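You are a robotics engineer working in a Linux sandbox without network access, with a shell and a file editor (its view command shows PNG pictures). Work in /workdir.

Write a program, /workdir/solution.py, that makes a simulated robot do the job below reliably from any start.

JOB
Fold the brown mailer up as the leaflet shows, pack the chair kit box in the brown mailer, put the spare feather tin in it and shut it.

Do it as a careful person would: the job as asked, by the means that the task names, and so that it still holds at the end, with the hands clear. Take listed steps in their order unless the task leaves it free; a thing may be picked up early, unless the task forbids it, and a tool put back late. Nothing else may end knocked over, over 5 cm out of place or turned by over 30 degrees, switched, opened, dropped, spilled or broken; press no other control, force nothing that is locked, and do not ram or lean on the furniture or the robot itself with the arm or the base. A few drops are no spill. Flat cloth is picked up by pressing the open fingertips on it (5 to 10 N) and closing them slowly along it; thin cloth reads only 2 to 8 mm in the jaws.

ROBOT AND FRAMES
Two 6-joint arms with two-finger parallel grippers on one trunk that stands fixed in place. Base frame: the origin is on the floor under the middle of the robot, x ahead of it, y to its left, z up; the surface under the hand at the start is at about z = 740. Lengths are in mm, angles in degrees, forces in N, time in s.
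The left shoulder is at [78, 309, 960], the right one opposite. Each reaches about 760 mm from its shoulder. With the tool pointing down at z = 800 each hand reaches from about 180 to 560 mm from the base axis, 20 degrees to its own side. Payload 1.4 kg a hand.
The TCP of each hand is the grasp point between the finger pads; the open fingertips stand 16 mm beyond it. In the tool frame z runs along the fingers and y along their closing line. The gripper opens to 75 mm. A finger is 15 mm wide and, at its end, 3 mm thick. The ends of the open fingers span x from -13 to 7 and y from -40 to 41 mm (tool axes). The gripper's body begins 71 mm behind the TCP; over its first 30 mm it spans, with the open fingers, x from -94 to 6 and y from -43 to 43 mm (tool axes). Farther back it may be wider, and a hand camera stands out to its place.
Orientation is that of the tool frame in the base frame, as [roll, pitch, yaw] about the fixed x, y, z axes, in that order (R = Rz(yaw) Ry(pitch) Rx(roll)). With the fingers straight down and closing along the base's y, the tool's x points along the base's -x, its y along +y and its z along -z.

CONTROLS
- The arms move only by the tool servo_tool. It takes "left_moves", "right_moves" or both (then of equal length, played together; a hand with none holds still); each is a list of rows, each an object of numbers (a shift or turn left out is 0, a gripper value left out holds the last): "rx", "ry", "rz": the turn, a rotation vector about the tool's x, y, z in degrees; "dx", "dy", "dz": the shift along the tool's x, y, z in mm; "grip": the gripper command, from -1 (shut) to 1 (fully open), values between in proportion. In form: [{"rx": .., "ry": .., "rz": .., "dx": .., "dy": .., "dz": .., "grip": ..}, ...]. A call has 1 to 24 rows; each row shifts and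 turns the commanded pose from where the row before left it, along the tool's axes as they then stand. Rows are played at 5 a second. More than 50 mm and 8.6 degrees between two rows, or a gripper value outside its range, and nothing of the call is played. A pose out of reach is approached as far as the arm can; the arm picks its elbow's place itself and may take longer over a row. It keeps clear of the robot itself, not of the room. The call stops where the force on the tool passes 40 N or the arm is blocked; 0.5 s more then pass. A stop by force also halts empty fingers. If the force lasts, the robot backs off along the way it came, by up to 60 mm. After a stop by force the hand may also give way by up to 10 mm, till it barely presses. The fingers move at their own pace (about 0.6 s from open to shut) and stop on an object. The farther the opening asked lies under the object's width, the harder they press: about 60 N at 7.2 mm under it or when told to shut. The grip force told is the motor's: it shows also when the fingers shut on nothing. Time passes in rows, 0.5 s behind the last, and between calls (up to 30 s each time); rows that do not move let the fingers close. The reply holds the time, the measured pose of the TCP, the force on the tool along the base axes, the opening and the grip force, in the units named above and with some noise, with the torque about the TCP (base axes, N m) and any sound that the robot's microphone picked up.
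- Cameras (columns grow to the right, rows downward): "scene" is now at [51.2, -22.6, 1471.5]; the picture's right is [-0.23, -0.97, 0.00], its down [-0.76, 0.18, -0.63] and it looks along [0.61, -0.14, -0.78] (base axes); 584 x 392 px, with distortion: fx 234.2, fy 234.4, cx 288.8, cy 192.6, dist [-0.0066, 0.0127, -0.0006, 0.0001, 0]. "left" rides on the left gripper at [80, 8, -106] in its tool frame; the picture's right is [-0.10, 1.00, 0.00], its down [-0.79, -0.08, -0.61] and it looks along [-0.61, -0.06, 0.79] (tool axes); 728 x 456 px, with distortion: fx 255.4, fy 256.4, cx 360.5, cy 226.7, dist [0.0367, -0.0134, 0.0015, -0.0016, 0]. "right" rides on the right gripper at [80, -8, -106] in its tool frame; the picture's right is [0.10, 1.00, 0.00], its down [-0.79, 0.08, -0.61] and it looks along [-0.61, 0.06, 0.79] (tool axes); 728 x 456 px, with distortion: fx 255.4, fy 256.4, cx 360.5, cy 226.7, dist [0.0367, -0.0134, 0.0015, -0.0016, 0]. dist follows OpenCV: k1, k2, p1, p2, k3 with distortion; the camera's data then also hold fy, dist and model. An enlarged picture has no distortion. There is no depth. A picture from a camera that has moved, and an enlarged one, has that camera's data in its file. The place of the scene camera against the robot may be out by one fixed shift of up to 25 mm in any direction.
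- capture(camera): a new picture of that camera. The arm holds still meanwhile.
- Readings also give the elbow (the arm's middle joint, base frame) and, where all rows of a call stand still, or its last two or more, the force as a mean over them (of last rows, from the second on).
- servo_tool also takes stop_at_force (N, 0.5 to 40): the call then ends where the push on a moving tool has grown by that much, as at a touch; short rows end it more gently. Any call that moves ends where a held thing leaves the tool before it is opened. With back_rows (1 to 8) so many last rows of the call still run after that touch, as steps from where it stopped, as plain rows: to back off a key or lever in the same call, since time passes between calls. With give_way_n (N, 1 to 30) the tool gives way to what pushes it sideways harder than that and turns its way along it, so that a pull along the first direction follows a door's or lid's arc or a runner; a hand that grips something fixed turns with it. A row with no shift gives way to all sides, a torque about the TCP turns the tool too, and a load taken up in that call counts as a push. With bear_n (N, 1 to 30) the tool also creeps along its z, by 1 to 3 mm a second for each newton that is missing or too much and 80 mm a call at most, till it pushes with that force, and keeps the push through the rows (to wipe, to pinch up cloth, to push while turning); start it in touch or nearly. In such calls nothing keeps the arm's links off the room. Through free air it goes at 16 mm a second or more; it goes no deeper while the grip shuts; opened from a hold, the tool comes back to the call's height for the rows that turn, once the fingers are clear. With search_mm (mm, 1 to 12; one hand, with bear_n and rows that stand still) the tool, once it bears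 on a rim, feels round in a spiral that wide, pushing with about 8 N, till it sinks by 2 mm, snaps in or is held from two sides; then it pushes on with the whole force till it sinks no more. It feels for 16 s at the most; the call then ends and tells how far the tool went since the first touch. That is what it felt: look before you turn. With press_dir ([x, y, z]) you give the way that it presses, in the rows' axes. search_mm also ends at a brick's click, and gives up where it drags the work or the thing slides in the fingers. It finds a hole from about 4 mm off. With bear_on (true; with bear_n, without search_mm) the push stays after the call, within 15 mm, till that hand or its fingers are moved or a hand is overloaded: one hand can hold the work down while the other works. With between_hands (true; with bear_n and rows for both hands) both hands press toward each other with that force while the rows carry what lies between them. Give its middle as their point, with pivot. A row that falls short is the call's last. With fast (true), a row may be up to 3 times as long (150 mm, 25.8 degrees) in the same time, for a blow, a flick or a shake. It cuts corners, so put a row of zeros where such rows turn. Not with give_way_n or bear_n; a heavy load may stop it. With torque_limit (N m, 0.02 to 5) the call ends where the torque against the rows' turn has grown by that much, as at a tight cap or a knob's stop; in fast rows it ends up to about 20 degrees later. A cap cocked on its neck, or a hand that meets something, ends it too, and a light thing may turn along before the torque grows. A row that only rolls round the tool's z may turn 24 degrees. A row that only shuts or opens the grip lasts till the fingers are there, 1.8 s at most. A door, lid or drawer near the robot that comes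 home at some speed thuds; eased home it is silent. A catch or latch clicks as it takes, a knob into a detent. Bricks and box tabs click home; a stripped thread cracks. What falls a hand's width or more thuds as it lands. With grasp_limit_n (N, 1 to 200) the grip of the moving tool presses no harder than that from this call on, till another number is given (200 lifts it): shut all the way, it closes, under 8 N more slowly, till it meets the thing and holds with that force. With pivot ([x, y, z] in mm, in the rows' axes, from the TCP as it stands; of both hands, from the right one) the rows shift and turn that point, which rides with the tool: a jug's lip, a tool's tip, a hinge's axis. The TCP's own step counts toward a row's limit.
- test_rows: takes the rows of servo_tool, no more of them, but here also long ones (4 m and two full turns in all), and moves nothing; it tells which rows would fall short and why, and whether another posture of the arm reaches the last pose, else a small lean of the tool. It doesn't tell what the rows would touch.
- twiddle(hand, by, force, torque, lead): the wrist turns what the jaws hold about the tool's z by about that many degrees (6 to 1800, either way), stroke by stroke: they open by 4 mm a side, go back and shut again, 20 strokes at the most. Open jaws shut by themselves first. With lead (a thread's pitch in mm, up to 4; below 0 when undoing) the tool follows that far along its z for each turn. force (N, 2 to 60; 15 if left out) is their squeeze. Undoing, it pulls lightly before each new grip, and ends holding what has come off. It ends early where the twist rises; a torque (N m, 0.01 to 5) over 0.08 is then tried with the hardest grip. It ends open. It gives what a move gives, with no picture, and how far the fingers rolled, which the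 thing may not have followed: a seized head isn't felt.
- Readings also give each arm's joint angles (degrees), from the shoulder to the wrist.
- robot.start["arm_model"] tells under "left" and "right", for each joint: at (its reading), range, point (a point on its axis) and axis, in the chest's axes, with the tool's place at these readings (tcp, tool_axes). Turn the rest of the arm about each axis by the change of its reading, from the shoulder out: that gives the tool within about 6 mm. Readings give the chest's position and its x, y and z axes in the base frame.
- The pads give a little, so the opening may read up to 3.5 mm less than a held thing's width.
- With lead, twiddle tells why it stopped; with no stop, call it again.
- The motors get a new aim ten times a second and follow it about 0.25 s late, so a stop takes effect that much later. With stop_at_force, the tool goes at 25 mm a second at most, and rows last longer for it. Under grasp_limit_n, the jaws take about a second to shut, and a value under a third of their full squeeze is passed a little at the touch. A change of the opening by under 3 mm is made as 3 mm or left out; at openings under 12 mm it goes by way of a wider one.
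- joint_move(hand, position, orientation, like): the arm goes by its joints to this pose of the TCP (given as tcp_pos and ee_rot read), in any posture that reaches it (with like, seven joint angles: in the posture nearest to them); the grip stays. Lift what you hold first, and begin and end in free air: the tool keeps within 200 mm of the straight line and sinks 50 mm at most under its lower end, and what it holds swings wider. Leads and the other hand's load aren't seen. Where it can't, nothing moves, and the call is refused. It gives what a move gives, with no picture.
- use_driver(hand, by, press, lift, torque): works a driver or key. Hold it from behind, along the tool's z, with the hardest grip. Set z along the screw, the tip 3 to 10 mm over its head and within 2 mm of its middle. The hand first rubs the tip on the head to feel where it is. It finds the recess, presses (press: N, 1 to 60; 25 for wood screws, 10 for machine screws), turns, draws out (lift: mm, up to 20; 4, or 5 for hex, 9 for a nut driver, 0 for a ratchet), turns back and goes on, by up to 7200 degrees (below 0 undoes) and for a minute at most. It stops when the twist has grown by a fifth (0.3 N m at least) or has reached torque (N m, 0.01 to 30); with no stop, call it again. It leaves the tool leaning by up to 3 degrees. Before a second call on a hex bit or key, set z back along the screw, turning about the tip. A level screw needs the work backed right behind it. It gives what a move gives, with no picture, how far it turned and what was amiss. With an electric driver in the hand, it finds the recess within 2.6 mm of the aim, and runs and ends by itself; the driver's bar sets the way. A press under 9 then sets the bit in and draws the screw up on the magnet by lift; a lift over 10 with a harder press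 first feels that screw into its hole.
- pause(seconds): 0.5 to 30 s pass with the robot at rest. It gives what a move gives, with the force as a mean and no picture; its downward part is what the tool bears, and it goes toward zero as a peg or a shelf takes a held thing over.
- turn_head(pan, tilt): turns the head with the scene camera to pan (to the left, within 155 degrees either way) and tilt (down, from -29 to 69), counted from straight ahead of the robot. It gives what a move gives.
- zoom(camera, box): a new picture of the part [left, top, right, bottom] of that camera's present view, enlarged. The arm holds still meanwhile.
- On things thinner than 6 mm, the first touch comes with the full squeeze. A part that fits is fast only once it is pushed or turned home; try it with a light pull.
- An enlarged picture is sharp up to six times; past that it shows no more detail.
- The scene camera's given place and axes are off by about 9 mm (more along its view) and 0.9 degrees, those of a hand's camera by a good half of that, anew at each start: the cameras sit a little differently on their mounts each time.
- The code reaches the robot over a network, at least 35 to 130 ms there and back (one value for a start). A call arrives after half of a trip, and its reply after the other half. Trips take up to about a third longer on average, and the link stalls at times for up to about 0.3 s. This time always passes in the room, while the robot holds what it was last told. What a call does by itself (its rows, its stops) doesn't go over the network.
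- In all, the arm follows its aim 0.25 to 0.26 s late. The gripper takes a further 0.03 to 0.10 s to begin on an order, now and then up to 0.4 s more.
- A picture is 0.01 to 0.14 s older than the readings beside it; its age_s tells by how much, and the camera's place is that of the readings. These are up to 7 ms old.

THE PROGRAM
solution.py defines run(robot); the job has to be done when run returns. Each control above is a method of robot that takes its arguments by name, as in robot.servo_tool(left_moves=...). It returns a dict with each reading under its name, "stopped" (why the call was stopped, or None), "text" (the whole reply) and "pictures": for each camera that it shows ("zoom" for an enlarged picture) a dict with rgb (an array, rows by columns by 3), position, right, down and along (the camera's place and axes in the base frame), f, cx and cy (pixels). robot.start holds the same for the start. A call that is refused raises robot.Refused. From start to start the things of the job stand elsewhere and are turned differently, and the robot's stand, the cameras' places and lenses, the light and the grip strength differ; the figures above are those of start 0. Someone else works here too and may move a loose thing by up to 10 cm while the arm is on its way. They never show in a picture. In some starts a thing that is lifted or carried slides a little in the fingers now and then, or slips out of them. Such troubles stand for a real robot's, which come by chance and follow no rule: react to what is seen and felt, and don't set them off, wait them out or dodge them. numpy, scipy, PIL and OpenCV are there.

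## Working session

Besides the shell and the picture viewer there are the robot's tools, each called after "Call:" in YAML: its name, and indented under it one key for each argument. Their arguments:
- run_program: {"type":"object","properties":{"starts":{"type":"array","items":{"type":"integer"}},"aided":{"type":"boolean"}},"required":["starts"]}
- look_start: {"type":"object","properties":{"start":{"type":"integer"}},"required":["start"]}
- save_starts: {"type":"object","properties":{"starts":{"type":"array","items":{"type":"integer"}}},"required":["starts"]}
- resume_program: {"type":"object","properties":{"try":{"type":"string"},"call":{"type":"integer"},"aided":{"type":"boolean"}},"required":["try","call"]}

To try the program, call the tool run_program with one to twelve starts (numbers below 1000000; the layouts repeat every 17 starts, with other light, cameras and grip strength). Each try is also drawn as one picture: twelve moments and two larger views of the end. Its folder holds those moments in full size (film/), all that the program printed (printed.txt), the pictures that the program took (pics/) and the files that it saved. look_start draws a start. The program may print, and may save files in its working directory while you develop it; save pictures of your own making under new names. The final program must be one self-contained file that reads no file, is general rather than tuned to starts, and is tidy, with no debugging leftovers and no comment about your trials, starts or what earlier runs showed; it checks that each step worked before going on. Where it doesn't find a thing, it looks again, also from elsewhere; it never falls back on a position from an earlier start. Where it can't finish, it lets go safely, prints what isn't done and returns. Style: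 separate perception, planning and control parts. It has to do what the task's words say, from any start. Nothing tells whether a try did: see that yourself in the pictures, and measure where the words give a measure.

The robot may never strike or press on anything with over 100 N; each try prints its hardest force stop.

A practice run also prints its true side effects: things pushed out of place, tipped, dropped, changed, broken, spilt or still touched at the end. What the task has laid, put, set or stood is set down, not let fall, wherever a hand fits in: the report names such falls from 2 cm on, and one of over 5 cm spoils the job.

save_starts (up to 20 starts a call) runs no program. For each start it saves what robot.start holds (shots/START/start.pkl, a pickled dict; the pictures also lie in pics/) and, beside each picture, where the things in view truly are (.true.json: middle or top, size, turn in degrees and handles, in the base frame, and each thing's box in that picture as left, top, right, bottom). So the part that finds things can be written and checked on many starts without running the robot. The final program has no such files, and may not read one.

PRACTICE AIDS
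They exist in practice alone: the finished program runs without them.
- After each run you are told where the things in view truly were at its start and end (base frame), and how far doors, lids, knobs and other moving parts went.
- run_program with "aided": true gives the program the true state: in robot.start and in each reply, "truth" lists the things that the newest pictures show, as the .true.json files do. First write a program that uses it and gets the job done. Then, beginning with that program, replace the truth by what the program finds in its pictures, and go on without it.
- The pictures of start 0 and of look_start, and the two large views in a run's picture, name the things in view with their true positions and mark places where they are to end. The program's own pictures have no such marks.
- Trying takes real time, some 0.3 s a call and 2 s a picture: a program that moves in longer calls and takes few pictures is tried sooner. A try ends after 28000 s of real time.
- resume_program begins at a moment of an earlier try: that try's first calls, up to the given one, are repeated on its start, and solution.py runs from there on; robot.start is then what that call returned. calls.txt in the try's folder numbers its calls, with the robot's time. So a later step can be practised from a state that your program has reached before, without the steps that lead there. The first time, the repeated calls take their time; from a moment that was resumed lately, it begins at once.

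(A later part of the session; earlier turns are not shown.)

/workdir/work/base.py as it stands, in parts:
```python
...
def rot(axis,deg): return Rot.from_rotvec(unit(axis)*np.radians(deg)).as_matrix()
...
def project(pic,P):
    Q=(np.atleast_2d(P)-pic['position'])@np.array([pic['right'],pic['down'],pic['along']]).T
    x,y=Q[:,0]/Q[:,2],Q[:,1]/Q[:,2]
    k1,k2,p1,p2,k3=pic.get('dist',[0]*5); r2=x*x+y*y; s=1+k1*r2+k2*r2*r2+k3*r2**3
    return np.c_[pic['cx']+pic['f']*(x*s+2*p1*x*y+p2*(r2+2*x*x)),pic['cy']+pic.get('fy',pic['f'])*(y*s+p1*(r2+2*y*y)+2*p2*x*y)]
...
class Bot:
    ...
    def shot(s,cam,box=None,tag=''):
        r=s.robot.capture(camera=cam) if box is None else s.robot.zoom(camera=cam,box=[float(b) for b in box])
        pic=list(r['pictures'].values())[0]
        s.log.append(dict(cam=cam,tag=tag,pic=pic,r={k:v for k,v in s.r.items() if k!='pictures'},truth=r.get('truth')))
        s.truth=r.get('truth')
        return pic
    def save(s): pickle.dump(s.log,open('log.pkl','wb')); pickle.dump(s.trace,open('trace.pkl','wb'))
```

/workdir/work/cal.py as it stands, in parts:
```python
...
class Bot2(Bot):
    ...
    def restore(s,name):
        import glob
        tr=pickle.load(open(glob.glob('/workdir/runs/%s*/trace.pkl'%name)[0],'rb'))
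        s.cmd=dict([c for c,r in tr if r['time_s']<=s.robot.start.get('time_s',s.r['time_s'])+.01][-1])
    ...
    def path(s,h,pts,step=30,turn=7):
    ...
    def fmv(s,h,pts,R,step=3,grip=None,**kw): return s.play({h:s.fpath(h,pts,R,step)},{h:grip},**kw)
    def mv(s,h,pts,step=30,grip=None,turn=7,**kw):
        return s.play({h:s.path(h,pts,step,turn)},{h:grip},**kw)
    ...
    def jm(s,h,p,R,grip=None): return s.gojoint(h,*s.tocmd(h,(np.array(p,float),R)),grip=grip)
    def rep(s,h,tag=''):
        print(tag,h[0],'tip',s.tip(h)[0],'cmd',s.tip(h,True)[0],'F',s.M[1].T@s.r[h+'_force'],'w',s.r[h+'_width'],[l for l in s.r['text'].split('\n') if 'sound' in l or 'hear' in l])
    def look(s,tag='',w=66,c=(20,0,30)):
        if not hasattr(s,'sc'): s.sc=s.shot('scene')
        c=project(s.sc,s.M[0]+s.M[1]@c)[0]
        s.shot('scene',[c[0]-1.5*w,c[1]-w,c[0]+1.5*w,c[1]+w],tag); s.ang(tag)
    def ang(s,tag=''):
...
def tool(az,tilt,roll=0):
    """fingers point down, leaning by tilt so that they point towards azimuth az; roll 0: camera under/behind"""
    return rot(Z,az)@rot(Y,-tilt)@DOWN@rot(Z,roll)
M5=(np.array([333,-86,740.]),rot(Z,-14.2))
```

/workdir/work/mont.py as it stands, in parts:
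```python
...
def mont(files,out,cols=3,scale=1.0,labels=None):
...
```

```bash
cd /workdir; cat > work/e1.py <<'E'
def arcp(a,r,v,back=0):
    a=np.radians(a); return np.array([-51.5-r*np.cos(a)-back*np.sin(a),v,1.5+r*np.sin(a)-back*np.cos(a)])
def run(robot):
    B=Bot2(robot,M5)
    RH=tool(90,15,90);RL=tool(0,10,90)
    B.jm('right',[35,-40,70],RH,grip=-1)
    B.mv('right',[[35,-40,12]]);B.mv('right',[[35,-40,-18]],step=5);B.rep('right')
    B.pt['left']=np.array([.5,-25,16]);v=30
    B.jm('left',[-124,v+60,90],RL,grip=1/3)
    B.mv('left',[[-124,v,60],[-124,v,12]]);B.mv('left',[[-124,v,-4]],step=4);B.rep('left')
    for f in [2,5]:
        B.fmv('left',[([-116.4,v,-3],[f,0,0])],RL);B.rep('left')
    B.shot('left')
    for a in [3,7,12,25,45,65,90,115]:
        r=np.radians(a);n=np.array([np.sin(r),0,np.cos(r)]);t=np.array([np.cos(r),0,-np.sin(r)])
        F=n*(.4+3.6*min(a,90)/90)+t*max(2,5-a/20)
        if a==65: B.mv('right',[[35,-40,30],[0,-200,30],[0,-200,10]]);B.mv('right',[[0,-200,-12]],step=5)
        B.fmv('left',[(arcp(a,64-min(a/6,10),v,1.5),F)],RL);B.rep('left');B.shot('left');B.ang(a)
    B.look('end')
    B.save()
E
cat work/base.py work/cal.py work/e1.py > solution.py
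```

```text
(no output)
```

Call:
run_program:
  starts: [5]
  aided: true

```text
start 5: the program ran to its end; ended at 32 s after 29 calls; force stops 0; side effects: mailer right inner is still touched; picture: runs/018_start5/film.png
truly, at the start (base frame, mm): brown mailer middle [333.0, -86.0, 741.0], turned -104.0 degrees; chair kit box middle [415.0, 236.0, 751.0], turned 153.0 degrees; brown mailer inside top [337.0, -87.0, 743.0], turned -104.0 degrees; spare feather tin middle [224.0, 109.0, 749.0], turned 68.0 degrees; brown mailer front wall middle [252.0, -66.0, 741.0], turned to 0.0 degrees (shut 90.0, open 0.0); brown mailer back wall middle [415.0, -107.0, 741.0], turned to -0.0 degrees (shut 90.0, open 0.0); brown mailer left inner wall middle [384.0, 114.0, 741.0], turned to -0.0 degrees (shut 90.0, open 0.0); brown mailer right outer wall middle [300.0, -218.0, 741.0], turned to -0.0 degrees (shut 90.0, open 0.0); brown mailer right front ear middle [223.0, -185.0, 741.0], turned to -0.0 degrees (shut 90.0, open 0.0); brown mailer right back ear middle [383.0, -225.0, 741.0], turned to 0.0 degrees (shut 90.0, open 0.0); brown mailer left wall top middle [375.0, 81.0, 741.0], turned to -0.0 degrees (shut 90.0, open 0.0); brown mailer right wall top middle [291.0, -253.0, 741.0], turned to -0.0 degrees (shut 90.0, open 0.0); brown mailer left outer wall middle [366.0, 46.0, 741.0], turned to -0.0 degrees (shut 90.0, open 0.0); brown mailer left front ear middle [283.0, 53.0, 741.0], turned to -0.0 degrees (shut 90.0, open 0.0); brown mailer left back ear middle [443.0, 13.0, 741.0], turned to 0.0 degrees (shut 90.0, open 0.0); brown mailer lid middle [495.0, -127.0, 741.0], turned to -0.0 degrees (shut 90.0, open 0.0)
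truly, at the end (base frame, mm): brown mailer middle [333.0, -86.0, 742.0], turned -104.0 degrees; brown mailer inside top [337.0, -87.0, 743.0], turned -104.0 degrees; spare feather tin middle [224.0, 109.0, 749.0], turned 68.0 degrees; brown mailer right inner wall middle [283.0, -286.0, 741.0], turned to 0.3 degrees (shut 90.0, open 0.0); brown mailer right wall top middle [291.0, -252.0, 741.0], turned to -0.2 degrees (shut 90.0, open 0.0); brown mailer right outer wall middle [300.0, -217.0, 741.0], turned to -0.0 degrees (shut 90.0, open 0.0); brown mailer right front ear middle [223.0, -184.0, 742.0], turned to 0.0 degrees (shut 90.0, open 0.0); brown mailer right back ear middle [383.0, -225.0, 742.0], turned to 0.0 degrees (shut 90.0, open 0.0); brown mailer front wall middle [252.0, -65.0, 742.0], turned to -0.0 degrees (shut 90.0, open 0.0); brown mailer back wall middle [415.0, -106.0, 742.0], turned to 0.0 degrees (shut 90.0, open 0.0); brown mailer left outer wall middle [367.0, 46.0, 742.0], turned to 0.0 degrees (shut 90.0, open 0.0); brown mailer left front ear middle [283.0, 53.0, 742.0], turned to -0.0 degrees (shut 90.0, open 0.0); brown mailer left back ear middle [443.0, 13.0, 742.0], turned to 0.0 degrees (shut 90.0, open 0.0); brown mailer left wall top middle [375.0, 81.0, 742.0], turned to -0.0 degrees (shut 90.0, open 0.0); brown mailer right lid wing middle [466.0, -239.0, 742.0], turned to 0.0 degrees (shut 90.0, open 0.0); brown mailer lid middle [495.0, -126.0, 742.0], turned to -0.0 degrees (shut 90.0, open 0.0)
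truly, parts that move: brown mailer front wall turns from 90 (shut) to 0 (open) degrees: 0 at the start, 0 to 0 on the way, -0 at the end; brown mailer back wall turns from 90 (shut) to 0 (open) degrees: -0 at the start, -0 to -0 on the way, 0 at the end; brown mailer left inner wall turns from 90 (shut) to 0 (open) degrees: -0 at the start, -0 to -0 on the way, -0 at the end; brown mailer right outer wall turns from 90 (shut) to 0 (open) degrees: -0 at the start, -0 to -0 on the way, -0 at the end; brown mailer right front ear turns from 90 (shut) to 0 (open) degrees: -0 at the start, -0 to -0 on the way, 0 at the end; brown mailer right back ear turns from 90 (shut) to 0 (open) degrees: 0 at the start, 0 to 0 on the way, 0 at the end; brown mailer left wall top turns from 90 (shut) to 0 (open) degrees: -0 at the start, -0 to -0 on the way, -0 at the end; brown mailer right wall top turns from 90 (shut) to 0 (open) degrees: -0 at the start, -0.2 to -0 on the way, -0.2 at the end
 r tip [ 37.  -38.3   1.4] cmd [ 35. -40. -18.] F [-2.2 -4.3 14.1] w 0.0 []
  >> left hand out of reach, approached as far as the arm can: row 4 (row 4: the arm would meet the robot's body; short by 15.0 mm and 0.0 degrees)
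  >> left hand out of reach, approached as far as the arm can: row 1 (row 1: the arm would meet the robot's body; short by 3.0 mm and 0.0 degrees)
 l tip [-125.1   29.8   52.7] cmd [-124.   30.   -4.] F [-0.   1.7 -0.1] w 50.0 []
 l tip [-110.1   25.    55.2] cmd [-107.7   27.    -0.4] F [-1.3  2.  -0.2] w 50.0 []
 l tip [-96.5  22.6  58.4] cmd [-94.5  22.8   4. ] F [ 2.8 -3.9 -1.6] w 50.0 []
 l tip [-95.9  22.6  62.8] cmd [-93.4  22.8  10.7] F [-0.2  1.  -0.6] w 50.0 []
3 M[333.0, -86.0, 741.0] -104.0 t0
 l tip [-96.   23.8  66.6] cmd [-93.5  23.4  14.4] F [-0.7  0.1 -2.7] w 50.0 []
7 M[333.0, -86.0, 741.0] -104.0 t0
 l tip [-94.4  24.4  71. ] cmd [-93.   24.   18.9] F [-1.4 -0.1 -2.3] w 50.0 []
12 M[333.0, -86.0, 741.0] -104.0 t0
 l tip [-89.3  25.5  84.6] cmd [-89.5  25.3  30. ] F [ 3.9 -6.1 -0.6] w 50.0 []
25 M[333.0, -86.0, 741.0] -104.0 t0
 l tip [-78.4  25.2 100.8] cmd [-77.7  26.4  44.1] F [-1.1  1.4  0.1] w 50.0 []
45 M[333.0, -86.0, 741.0] -104.0 t0
 l tip [-61.4  26.4 109. ] cmd [-60.7  26.9  53.3] F [-5.9  4.9 -0.6] w 50.0 []
65 M[333.0, -86.0, 742.0] -104.0 t0
 l tip [-38.5  27.8 112.1] cmd [-37.8  28.6  55.4] F [-1.9  1.8  0. ] w 50.0 []
90 M[333.0, -86.0, 742.0] -104.0 t0
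 l tip [-22.3  30.5 100.7] cmd [-22.5  31.7  44.2] F [ 0.1 -0.4  1.1] w 50.0 []
115 M[333.0, -86.0, 742.0] -104.0 t0
end M[333.0, -86.0, 742.0] -104.0 t0
```

View /workdir/work/rect_raw.png

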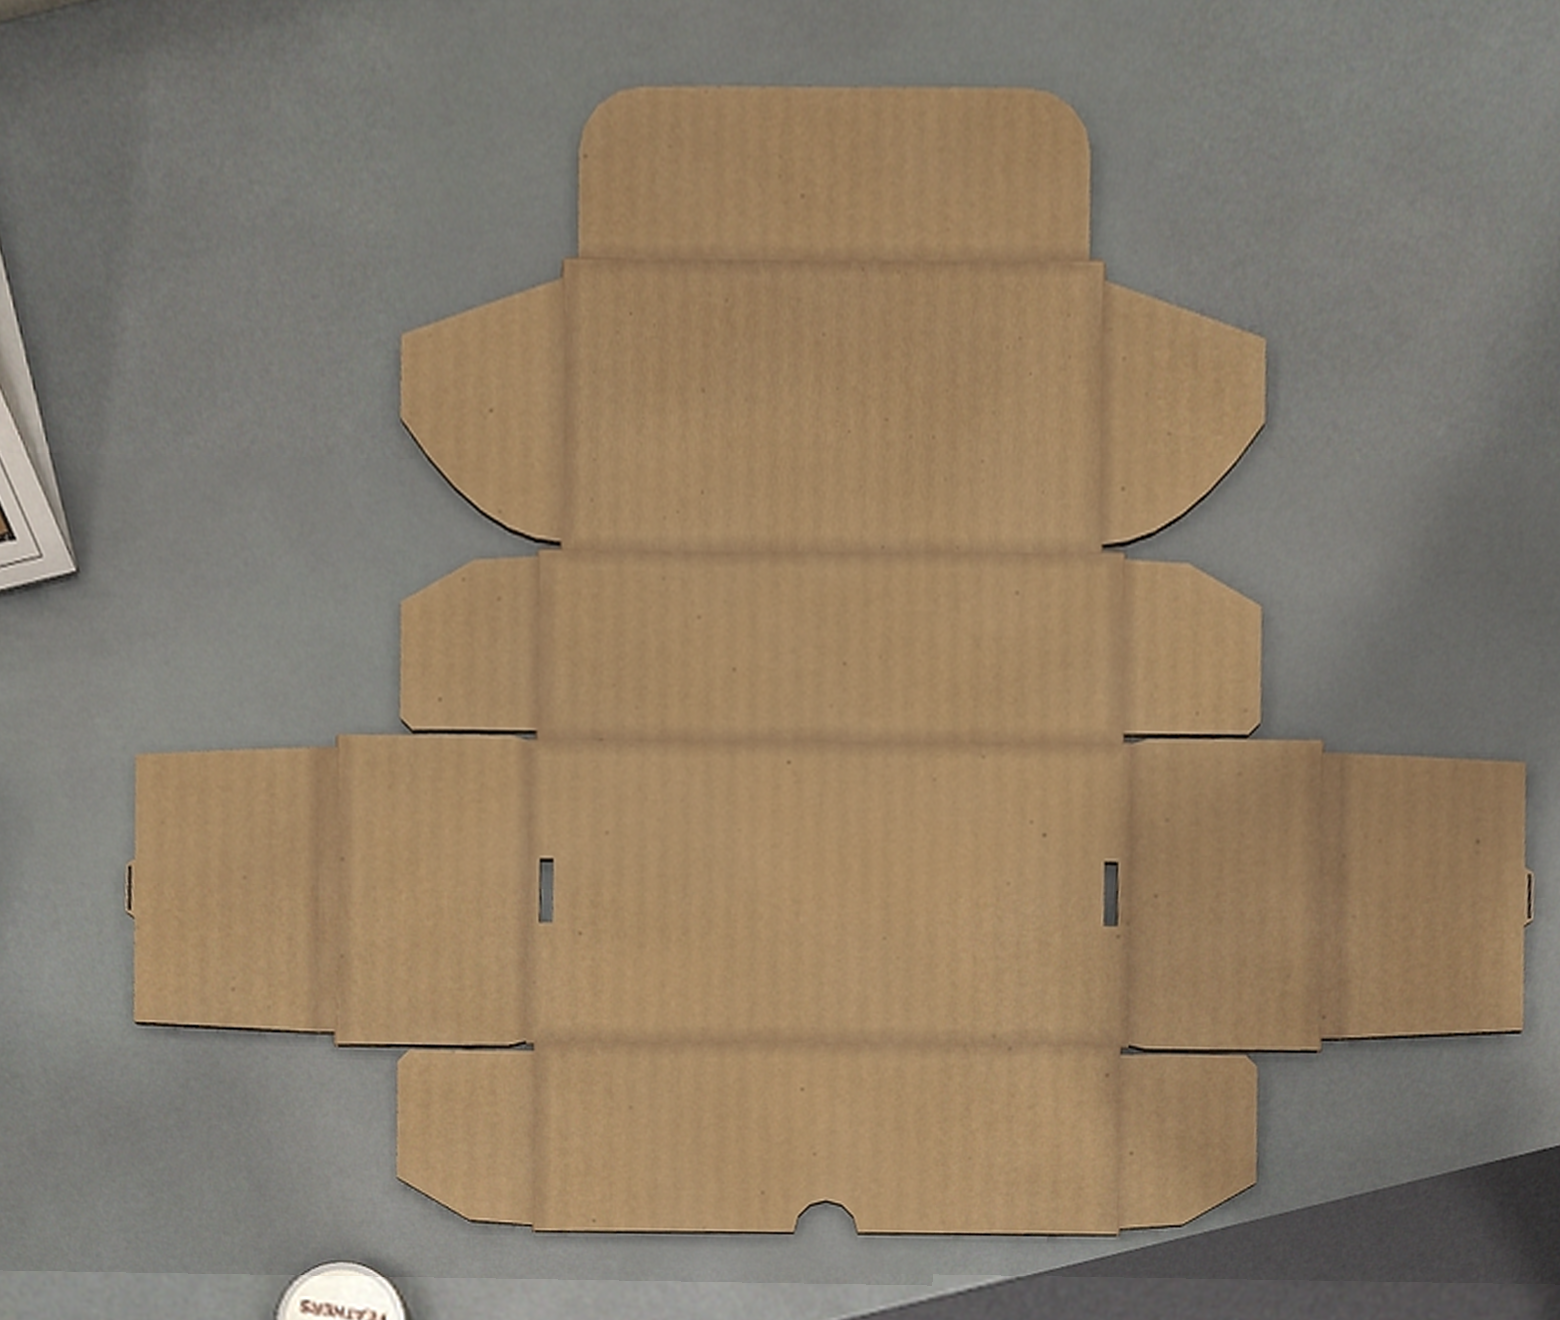

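View /workdir/runs/018_start5/film.png

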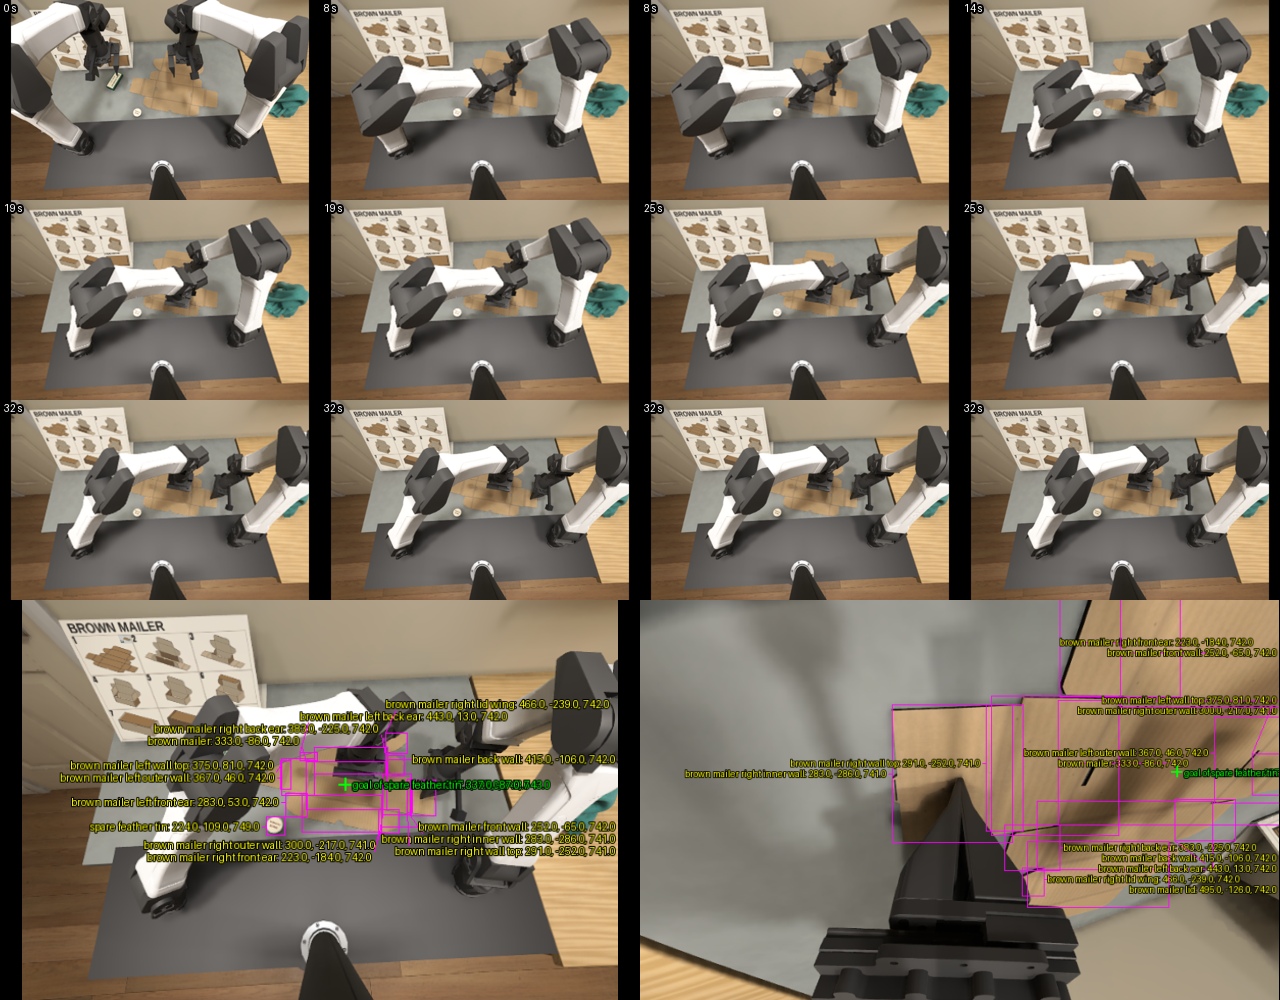

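```bash
cd /workdir; cat > work/t.py <<'E'
exec(open('work/base.py').read()); exec(open('work/vis.py').read())
import json,sys
sys.path.insert(0,'work'); from mont import mont
ims=[];lab=[]
for s in range(17):
    st=pickle.load(open(f'shots/{s}/start.pkl','rb')); pic=st['pictures']['scene']
    xs=np.arange(900,50,-4.);ys=np.arange(650,-750,-4.)
    P=np.stack(np.meshgrid(xs,ys,indexing='ij'),-1).reshape(-1,2);P=np.c_[P,np.full(len(P),740)]
    px=project(pic,P).reshape(len(xs),len(ys),2).astype(np.float32)
    im=cv2.remap(pic['rgb'],px[...,0],px[...,1],cv2.INTER_LINEAR).copy()
    for x in (200,400,600,800): cv2.line(im,(0,(900-x)//4),(8,(900-x)//4),(255,255,0))
    for y in (-300,0,300): cv2.circle(im,((650-y)//4,(900-400)//4),2,(255,0,0),-1)
    import glob
    T=json.load(open(glob.glob(f'shots/{s}/pics/*scene.true.json')[0])); T=T if isinstance(T,list) else list(T.values())[0]
    d={t['name']:t for t in T}
    m=d.get('brown mailer');ims.append(im);lab.append(f"{s} {m['centre'][:2]} {m['yaw']+90:.0f}" if m else str(s))
    print(s,[(k[:5],[int(a) for a in d[k]['centre'][:2]],int(d[k]['yaw'])) for k in d if k in('brown mailer','chair kit box','spare feather tin')])
mont(ims,'work/m1.png',4,1.1,lab)
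E
python3 work/t.py
```

```text
Traceback (most recent call last):
  File "/workdir/work/t.py", line 15, in <module>
    d={t['name']:t for t in T}
                            ^
TypeError: 'float' object is not iterable
```

View /workdir/work/m1.png

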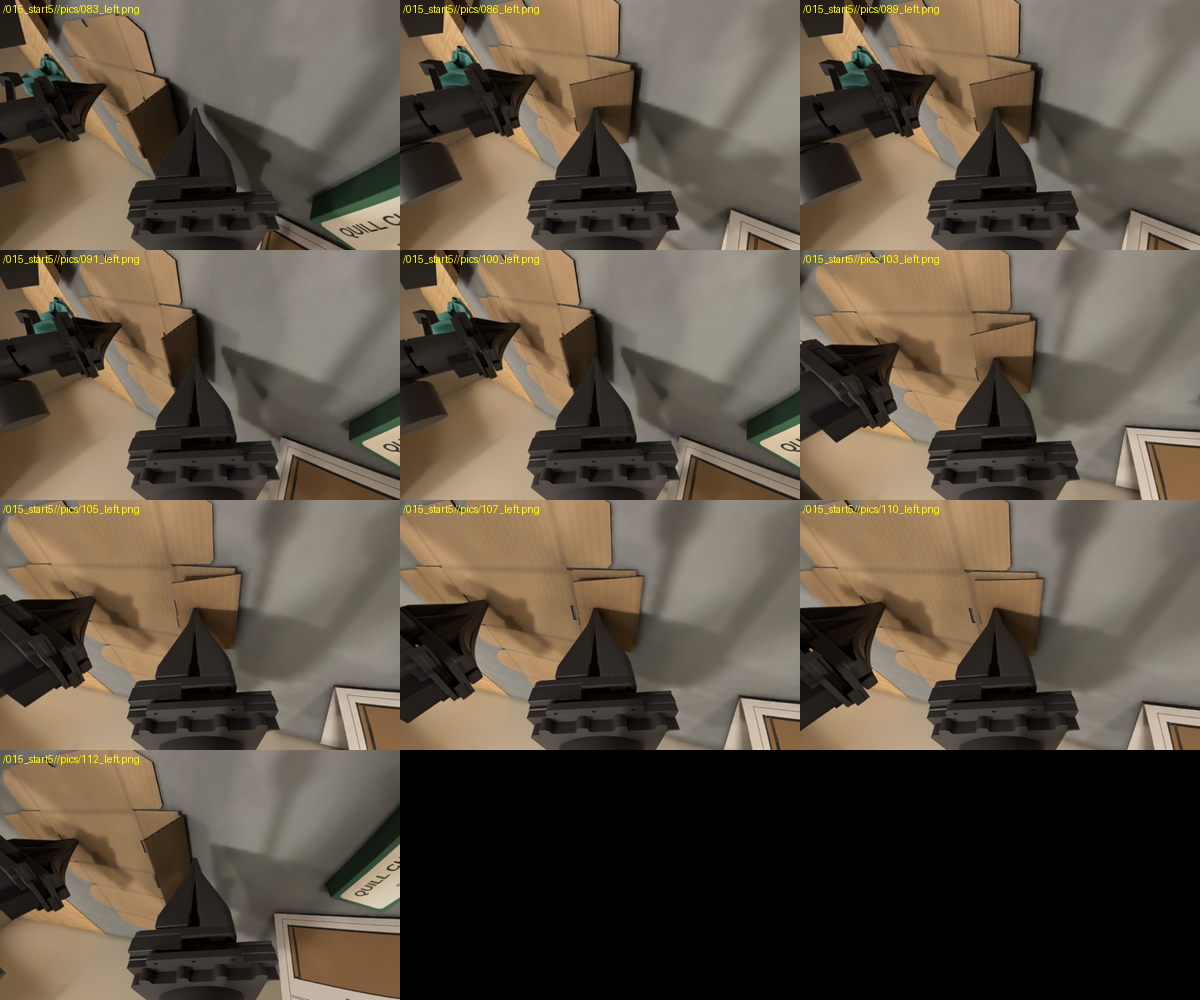

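```bash
cd /workdir; python3 -c "
import json,glob
T=json.load(open(glob.glob('shots/0/pics/*scene.true.json')[0]));print({k:(v if not isinstance(v,list) else v[:1]) for k,v in T.items()})"; sed -i 's/T=T if isinstance(T,list) else list(T.values())\[0\]/T=[v for v in T.values() if isinstance(v,list) and v and isinstance(v[0],dict)][0]/' work/t.py; python3 work/t.py
```

```text
{'time_s': 0.0, 'things': [{'name': 'brown mailer', 'centre': [408.0, -193.0, 741.0], 'size': [206.0, 103.0, 3.0], 'yaw': -100.0, 'tilt': 0, 'foot_top_z': [740.0, 743.0], 'box': [283, 224, 346, 255]}]}
0 [('brown', [408, -193], -100), ('chair', [512, 184], -18), ('spare', [347, 88], -21)]
1 [('brown', [457, -191], -156), ('chair', [481, 237], 123), ('spare', [430, 114], -138)]
2 [('brown', [306, -139], -99), ('chair', [374, 238], 49), ('spare', [234, 107], 80)]
3 [('brown', [274, -166], -85), ('chair', [263, 306], 100), ('spare', [278, 143], -159)]
4 [('brown', [349, -184], -112), ('chair', [295, 55], 150), ('spare', [256, 201], 142)]
5 [('brown', [333, -86], -104), ('chair', [415, 236], 153), ('spare', [224, 109], 68)]
6 [('brown', [439, -318], -112), ('chair', [381, 185], 158), ('spare', [475, -39], -115)]
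7 [('brown', [408, -96], -89), ('chair', [422, 315], 169), ('spare', [489, 209], 166)]
8 [('brown', [416, -217], -58), ('chair', [488, 302], 97), ('spare', [362, 133], -175)]
9 [('brown', [445, -173], -97), ('chair', [432, 157], 117), ('spare', [301, 21], 55)]
10 [('brown', [395, -289], -76), ('chair', [488, 100], 144), ('spare', [385, 109], 115)]
11 [('brown', [262, -310], -87), ('chair', [355, 214], 178), ('spare', [349, -26], 124)]
12 [('brown', [329, -244], -91), ('chair', [233, 151], 85), ('spare', [364, 66], -46)]
13 [('brown', [357, -107], -42), ('chair', [374, 287], 113), ('spare', [321, 175], -100)]
14 [('brown', [326, -97], -95), ('chair', [296, 391], -1), ('spare', [230, 296], -84)]
15 [('brown', [264, -251], -67), ('chair', [335, 213], 108), ('spare', [201, 95], -12)]
16 [('brown', [348, -336], -46), ('chair', [364, 134], -43), ('spare', [375, 30], -55)]
```

View /workdir/work/m1.png

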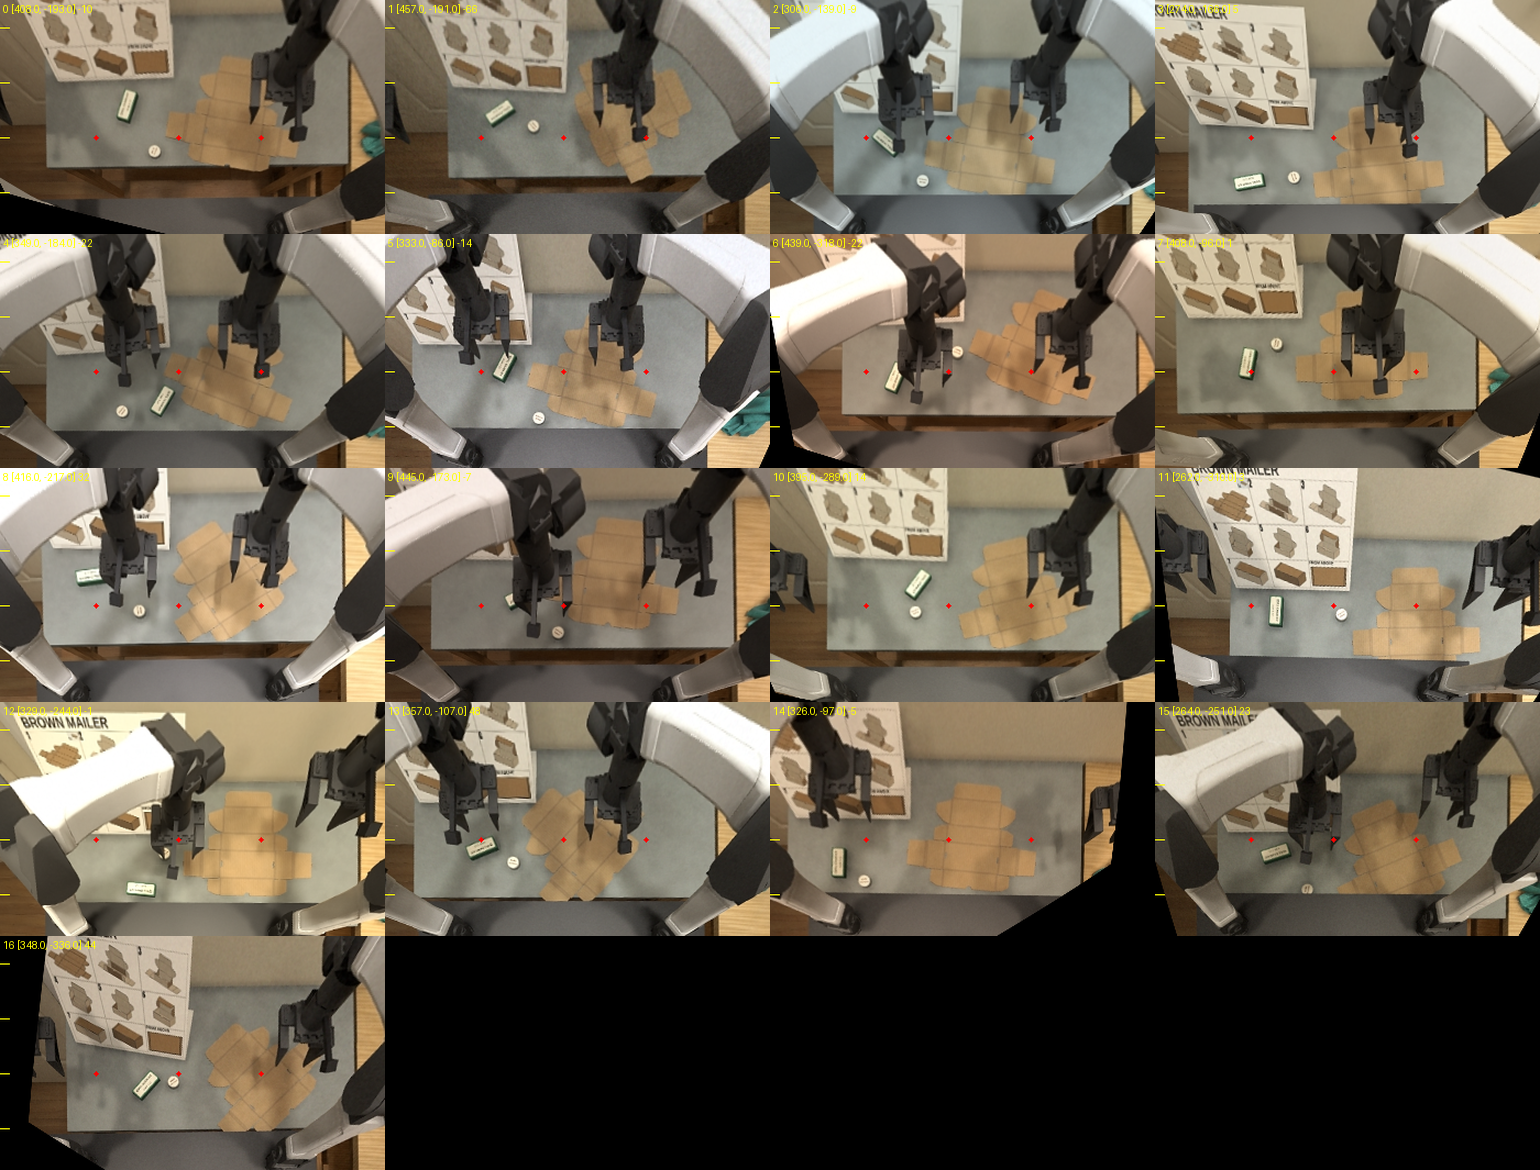

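```bash
cd /workdir
cat > work/e1.py <<'E'
def run(robot):
    B=Bot2(robot,M5)
    R=tool(90,0,0);h='right'
    B.jm(h,[60,0,70],R,grip=1)
    B.mv(h,[[60,0,12]]);B.mv(h,[[60,0,-3]],step=5);B.rep(h)
    B.mv(h,[[60,-40,-3]],step=5);B.rep(h);B.shot(h);B.ang('drag v')
    B.mv(h,[[100,-40,-3]],step=5);B.rep(h);B.shot(h);B.ang('drag u')
    B.mv(h,[([100,-40,-3],tool(110,0,0))],turn=3);B.rep(h);B.shot(h);B.ang('turn')
    B.mv(h,[[100,-40,-10]],step=5);B.rep(h)
    B.mv(h,[[100,-80,-10]],step=5);B.rep(h);B.shot(h);B.ang('drag v')
    B.mv(h,[([100,-80,-10],tool(90,0,0))],turn=3);B.rep(h);B.shot(h);B.ang('turn')
    B.mv(h,[[100,-80,60]]);B.shot(h);B.ang('up')
    B.save()
E
cat work/base.py work/cal.py work/e1.py > solution.py
```

```text
(no output)
```

Call:
run_program:
  starts: [5]
  aided: true

```text
start 5: the program ran to its end; ended at 19 s after 16 calls; force stops 0; side effects: none; picture: runs/019_start5/film.png
truly, at the start (base frame, mm): brown mailer middle [333.0, -86.0, 741.0], turned -104.0 degrees; chair kit box middle [415.0, 236.0, 751.0], turned 153.0 degrees; brown mailer inside top [337.0, -87.0, 743.0], turned -104.0 degrees; spare feather tin middle [224.0, 109.0, 749.0], turned 68.0 degrees; brown mailer front wall middle [252.0, -66.0, 741.0], turned to 0.0 degrees (shut 90.0, open 0.0); brown mailer back wall middle [415.0, -107.0, 741.0], turned to -0.0 degrees (shut 90.0, open 0.0); brown mailer left inner wall middle [384.0, 114.0, 741.0], turned to -0.0 degrees (shut 90.0, open 0.0); brown mailer right outer wall middle [300.0, -218.0, 741.0], turned to -0.0 degrees (shut 90.0, open 0.0); brown mailer right front ear middle [223.0, -185.0, 741.0], turned to -0.0 degrees (shut 90.0, open 0.0); brown mailer right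 back ear middle [383.0, -225.0, 741.0], turned to 0.0 degrees (shut 90.0, open 0.0); brown mailer left wall top middle [375.0, 81.0, 741.0], turned to -0.0 degrees (shut 90.0, open 0.0); brown mailer right wall top middle [291.0, -253.0, 741.0], turned to -0.0 degrees (shut 90.0, open 0.0); brown mailer left outer wall middle [366.0, 46.0, 741.0], turned to -0.0 degrees (shut 90.0, open 0.0); brown mailer left front ear middle [283.0, 53.0, 741.0], turned to -0.0 degrees (shut 90.0, open 0.0); brown mailer left back ear middle [443.0, 13.0, 741.0], turned to 0.0 degrees (shut 90.0, open 0.0); brown mailer lid middle [495.0, -127.0, 741.0], turned to -0.0 degrees (shut 90.0, open 0.0)
truly, at the end (base frame, mm): brown mailer middle [346.0, -123.0, 742.0], turned -104.0 degrees; chair kit box middle [415.0, 236.0, 751.0], turned 153.0 degrees; brown mailer inside top [350.0, -124.0, 743.0], turned -104.0 degrees; spare feather tin middle [224.0, 109.0, 749.0], turned 68.0 degrees; brown mailer back wall middle [428.0, -143.0, 742.0], turned to 0.0 degrees (shut 90.0, open 0.0); brown mailer right back ear middle [398.0, -262.0, 742.0], turned to 0.0 degrees (shut 90.0, open 0.0); brown mailer lid middle [508.0, -162.0, 742.0], turned to -0.0 degrees (shut 90.0, open 0.0); brown mailer right lid wing middle [481.0, -275.0, 742.0], turned to 0.0 degrees (shut 90.0, open 0.0); brown mailer right outer wall middle [315.0, -255.0, 742.0], turned to 0.0 degrees (shut 90.0, open 0.0); brown mailer right wall top middle [306.0, -290.0, 742.0], turned to -0.0 degrees (shut 90.0, open 0.0); brown mailer front wall middle [265.0, -104.0, 742.0], turned to 0.0 degrees (shut 90.0, open 0.0); brown mailer left back ear middle [455.0, -23.0, 742.0], turned to 0.0 degrees (shut 90.0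, open 0.0); brown mailer tuck flap middle [585.0, -181.0, 742.0], turned to -0.0 degrees (shut 90.0, open 0.0); brown mailer right front ear middle [237.0, -223.0, 742.0], turned to 0.0 degrees (shut 90.0, open 0.0); brown mailer right inner wall middle [298.0, -324.0, 742.0], turned to -0.0 degrees (shut 90.0, open 0.0); brown mailer left lid wing middle [535.0, -49.0, 742.0], turned to 0.0 degrees (shut 90.0, open 0.0)
truly, parts that move: brown mailer front wall turns from 90 (shut) to 0 (open) degrees: 0 at the start, 0 to 0 on the way, 0 at the end; brown mailer back wall turns from 90 (shut) to 0 (open) degrees: -0 at the start, -0 to -0 on the way, 0 at the end; brown mailer left inner wall turns from 90 (shut) to 0 (open) degrees: -0 at the start, -0 to -0 on the way, -0 at the end; brown mailer right outer wall turns from 90 (shut) to 0 (open) degrees: -0 at the start, -0 to -0 on the way, 0 at the end; brown mailer right front ear turns from 90 (shut) to 0 (open) degrees: -0 at the start, -0 to -0 on the way, 0 at the end; brown mailer right back ear turns from 90 (shut) to 0 (open) degrees: 0 at the start, 0 to 0 on the way, 0 at the end; brown mailer left wall top turns from 90 (shut) to 0 (open) degrees: -0 at the start, -0 to -0 on the way, -0 at the end; brown mailer right wall top turns from 90 (shut) to 0 (open) degrees: -0 at the start, -0 to -0 on the way, -0 at the end
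 r tip [61.8  1.1  2.7] cmd [60. -0. -3.] F [-0.1  0.1  2.4] w 74.9 []
 r tip [ 64.4 -25.3   3.6] cmd [ 60. -40.  -3.] F [-0.   2.2  1.9] w 74.9 []
drag v M[329.0, -102.0, 741.0] -104.0 t0
 r tip [ 95.2 -37.4   3.3] cmd [100. -40.  -3.] F [-6.3 -3.1  4. ] w 74.9 []
drag u M[345.0, -114.0, 742.0] -104.0 t0
 r tip [ 98.3 -46.3   3.6] cmd [100. -40.  -3.] F [0.3 0.7 3.2] w 74.9 []
turn M[345.0, -115.0, 742.0] -104.0 t0
 r tip [ 98.3 -46.5   2.6] cmd [100. -40. -10.] F [-0.   0.5  6.7] w 74.9 []
 r tip [103.7 -57.9   3.7] cmd [100. -80. -10.] F [-0.3  5.   8.2] w 74.9 []
drag v M[347.0, -122.0, 741.0] -104.0 t0
 r tip [107.3 -71.    3.1] cmd [100. -80. -10.] F [-1.3  0.4  7.7] w 74.9 []
turn M[347.0, -123.0, 741.0] -104.0 t0
up M[346.0, -123.0, 742.0] -104.0 t0
```

```bash
cd /workdir; tail -3 runs/015*/calls.txt; tail -4 runs/015*/printed.txt | cut -c1-200; sed -n '1,3p' runs/015*/calls.txt; wc -l runs/015*/calls.txt; cat runs/015*/calls.txt | sort -n | tail -2; cat > work/e1.py <<'E'
def run(robot):
    B=Bot2(robot,(np.array([331,-127,740.]),rot(Z,-16)));B.restore('015')
    u=-15
    def arc(a,r=50): return [u,172+r*np.cos(np.radians(a)),8+r*np.sin(np.radians(a))]
    B.shot('left');B.ang('0')
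    B.mv('left',[([u,210,95],tool(-90,0,-90)),[u,140,95],[u,140,55]])
    for a in [60,30,8]:
        B.mv('left',[arc(t) for t in np.linspace(110,a,8)],step=10);B.rep('left');B.shot('left');B.ang(a)
        B.mv('left',[arc(t) for t in np.linspace(a,110,8)],step=20);B.shot('left');B.ang('rel')
    B.mv('left',[arc(t) for t in np.linspace(110,0,8)]+[[u,222,-5]],step=10);B.rep('left');B.shot('left');B.ang('flat')
    B.mv('left',[arc(t) for t in np.linspace(0,110,8)],step=20);B.shot('left');B.ang('rel')
    B.save()
E
cat work/base.py work/cal.py work/e1.py > solution.py
```

```text
87 150.2 s capture
88 152.7 s servo_tool
89 152.8 s capture
12 M[332.0, -126.0, 741.0] -105.0 t0 liw=147 lwt=23
 l tip [-14.3 130.1   6.8] cmd [-15. 128.   4.] F [-1.   1.7  2.8] w 0.0 []
4 M[332.0, -126.0, 741.0] -105.0 t0 liw=154 lwt=25
rel M[332.0, -126.0, 741.0] -105.0 t0 liw=82 lwt=12 low=4
1 1.2 s turn_head
2 3.1 s servo_tool
3 5.5 s servo_tool
89 runs/015_start5/calls.txt
88 152.7 s servo_tool
89 152.8 s capture
```

Call:
resume_program:
  try: "015_start5"
  call: 89
  aided: true

```text
start 5: the program ran to its end; ended at 177 s after 18 calls; force stops 0; side effects: mailer is still touched; picture: runs/020_start5/film.png
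truly, at the start (base frame, mm): brown mailer middle [333.0, -86.0, 741.0], turned -104.0 degrees; chair kit box middle [415.0, 236.0, 751.0], turned 153.0 degrees; brown mailer inside top [337.0, -87.0, 743.0], turned -104.0 degrees; spare feather tin middle [224.0, 109.0, 749.0], turned 68.0 degrees; brown mailer front wall middle [252.0, -66.0, 741.0], turned to 0.0 degrees (shut 90.0, open 0.0); brown mailer back wall middle [415.0, -107.0, 741.0], turned to -0.0 degrees (shut 90.0, open 0.0); brown mailer left inner wall middle [384.0, 114.0, 741.0], turned to -0.0 degrees (shut 90.0, open 0.0); brown mailer right outer wall middle [300.0, -218.0, 741.0], turned to -0.0 degrees (shut 90.0, open 0.0); brown mailer right front ear middle [223.0, -185.0, 741.0], turned to -0.0 degrees (shut 90.0, open 0.0); brown mailer right back ear middle [383.0, -225.0, 741.0], turned to 0.0 degrees (shut 90.0, open 0.0); brown mailer left wall top middle [375.0, 81.0, 741.0], turned to -0.0 degrees (shut 90.0, open 0.0); brown mailer right wall top middle [291.0, -253.0, 741.0], turned to -0.0 degrees (shut 90.0, open 0.0); brown mailer left outer wall middle [366.0, 46.0, 741.0], turned to -0.0 degrees (shut 90.0, open 0.0); brown mailer left front ear middle [283.0, 53.0, 741.0], turned to -0.0 degrees (shut 90.0, open 0.0); brown mailer left back ear middle [443.0, 13.0, 741.0], turned to 0.0 degrees (shut 90.0, open 0.0); brown mailer lid middle [495.0, -127.0, 741.0], turned to -0.0 degrees (shut 90.0, open 0.0)
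truly, at the end (base frame, mm): brown mailer middle [332.0, -126.0, 741.0], turned -105.0 degrees; chair kit box middle [415.0, 236.0, 751.0], turned 153.0 degrees; brown mailer inside top [336.0, -127.0, 743.0], turned -105.0 degrees; spare feather tin middle [224.0, 109.0, 749.0], turned 68.0 degrees; brown mailer left inner wall middle [386.0, 68.0, 764.0], turned to 23.8 degrees (shut 90.0, open 0.0); brown mailer left wall top middle [378.0, 40.0, 745.0], turned to 8.0 degrees (shut 90.0, open 0.0); brown mailer left outer wall middle [368.0, 5.0, 743.0], turned to 2.7 degrees (shut 90.0, open 0.0); brown mailer right outer wall middle [296.0, -257.0, 742.0], turned to 0.1 degrees (shut 90.0, open 0.0); brown mailer front wall middle [251.0, -103.0, 742.0], turned to 0.2 degrees (shut 90.0, open 0.0); brown mailer left front ear middle [285.0, 15.0, 742.0], turned to 0.0 degrees (shut 90.0, open 0.0); brown mailer back wall middle [413.0, -148.0, 741.0], turned to 0.0 degrees (shut 90.0, open 0.0); brown mailer right front ear middle [220.0, -222.0, 742.0], turned to 0.2 degrees (shut 90.0, open 0.0); brown mailer right back ear middle [379.0, -266.0, 742.0], turned to 0.3 degrees (shut 90.0, open 0.0); brown mailer right wall top middle [286.0, -291.0, 742.0], turned to -0.0 degrees (shut 90.0, open 0.0); brown mailer left back ear middle [444.0, -29.0, 742.0], turned to 0.4 degrees (shut 90.0, open 0.0); brown mailer right inner wall middle [277.0, -325.0, 742.0], turned to 0.0 degrees (shut 90.0, open 0.0)
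truly, parts that move: brown mailer front wall turns from 90 (shut) to 0 (open) degrees: 0 at the start, 0 to 0.2 on the way, 0.2 at the end; brown mailer back wall turns from 90 (shut) to 0 (open) degrees: -0 at the start, -0 to -0 on the way, 0 at the end; brown mailer left inner wall turns from 90 (shut) to 0 (open) degrees: -0 at the start, -2.9 to 154 on the way, 23.8 at the end; brown mailer right outer wall turns from 90 (shut) to 0 (open) degrees: -0 at the start, -0 to 0.1 on the way, 0.1 at the end; brown mailer right front ear turns from 90 (shut) to 0 (open) degrees: -0 at the start, -0 to 0.3 on the way, 0.2 at the end; brown mailer right back ear turns from 90 (shut) to 0 (open) degrees: 0 at the start, 0 to 0.3 on the way, 0.3 at the end; brown mailer left wall top turns from 90 (shut) to 0 (open) degrees: -0 at the start, -0 to 24.7 on the way, 8 at the end; brown mailer right wall top turns from 90 (shut) to 0 (open) degrees: -0 at the start, -0 to -0 on the way, -0 at the end
0 M[332.0, -126.0, 741.0] -105.0 t0 liw=82 lwt=12 low=4
 l tip [-15.3 193.3  47.7] cmd [-15.  197.   51.3] F [ 3.9 -2.6 -1.9] w 0.0 []
60 M[332.0, -126.0, 741.0] -105.0 t0 liw=55 lwt=8 low=2
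rel M[332.0, -126.0, 741.0] -105.0 t0 liw=64 lwt=8 low=3
 l tip [-13.4 210.7  34.9] cmd [-15.  215.3  33. ] F [-1.1 -1.   1.4] w 0.0 []
30 M[332.0, -126.0, 741.0] -105.0 t0 liw=36 lwt=5
rel M[332.0, -126.0, 741.0] -105.0 t0 liw=62 lwt=8 low=3
 l tip [-13.6 219.   17.8] cmd [-15.  221.5  15. ] F [ 0.4 -0.4  2.2] w 0.0 []
8 M[332.0, -126.0, 741.0] -105.0 t0 liw=15 lwt=3
rel M[332.0, -126.0, 741.0] -105.0 t0 liw=43 lwt=8 low=3
 l tip [-13.2 220.6   2.4] cmd [-15. 222.  -5.] F [-1.9 -0.2  4.2] w 0.0 []
flat M[332.0, -126.0, 741.0] -105.0 t0 liw=-3 lwt=3
rel M[332.0, -126.0, 741.0] -105.0 t0 liw=24 lwt=8 low=3
```

```bash
cd /workdir
cat > work/e1.py <<'E'
def arcp(a,r,v,back=0):
    a=np.radians(a); return np.array([-51.5-r*np.cos(a)-back*np.sin(a),v,1.5+r*np.sin(a)-back*np.cos(a)])
def truthM(B):
    B.shot('scene');t=[t for t in B.truth if t['name']=='brown mailer'][0]
    B.M=(np.array(t['centre'][:2]+[740.]),rot(Z,t['yaw']+90));B.ang('M')
def run(robot):
    B=Bot2(robot,(np.array([346,-123,740.]),rot(Z,-14.2)));B.restore('019');h='right'
    B.mv(h,[([20,0,60],tool(90,10,0)),[20,0,12]]);B.mv(h,[[20,0,-1]],step=5)
    B.mv(h,[[65,10,-1]],step=5);B.rep(h);B.mv(h,[[60,10,20]],step=10);B.mv(h,[[35,-80,70]]);truthM(B)
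    RH=tool(90,15,90);RL=tool(0,8,90)
    B.jm('right',[35,-40,70],RH,grip=-1)
    B.mv('right',[[35,-40,12]]);B.mv('right',[[35,-40,-18]],step=5);B.rep('right')
    B.pt['left']=np.array([.5,-25,16]);v=30
    B.jm('left',[-124,v+60,90],RL,grip=1/3)
    B.mv('left',[[-124,v,60],[-124,v,12]]);B.mv('left',[[-124,v,-4]],step=4);B.rep('left')
    for f in [2,5]:
        B.fmv('left',[([-116.4,v,-3],[f,0,0])],RL);B.rep('left')
    B.shot('left')
    for a in [3,7,12,25,45,65,90,115]:
        r=np.radians(a);n=np.array([np.sin(r),0,np.cos(r)]);t=np.array([np.cos(r),0,-np.sin(r)])
        F=n*(.4+3.6*min(a,90)/90)+t*max(2,5-a/20)
        if a==65: B.mv('right',[[35,-40,30],[0,-200,30],[0,-200,10]]);B.mv('right',[[0,-200,-12]],step=5)
        B.fmv('left',[(arcp(a,64-min(a/6,10),v,1.5),F)],RL);B.rep('left');B.shot('left');B.ang(a)
    B.look('end')
    B.save()
E
cat work/base.py work/cal.py work/e1.py > solution.py
```

```text
(no output)
```

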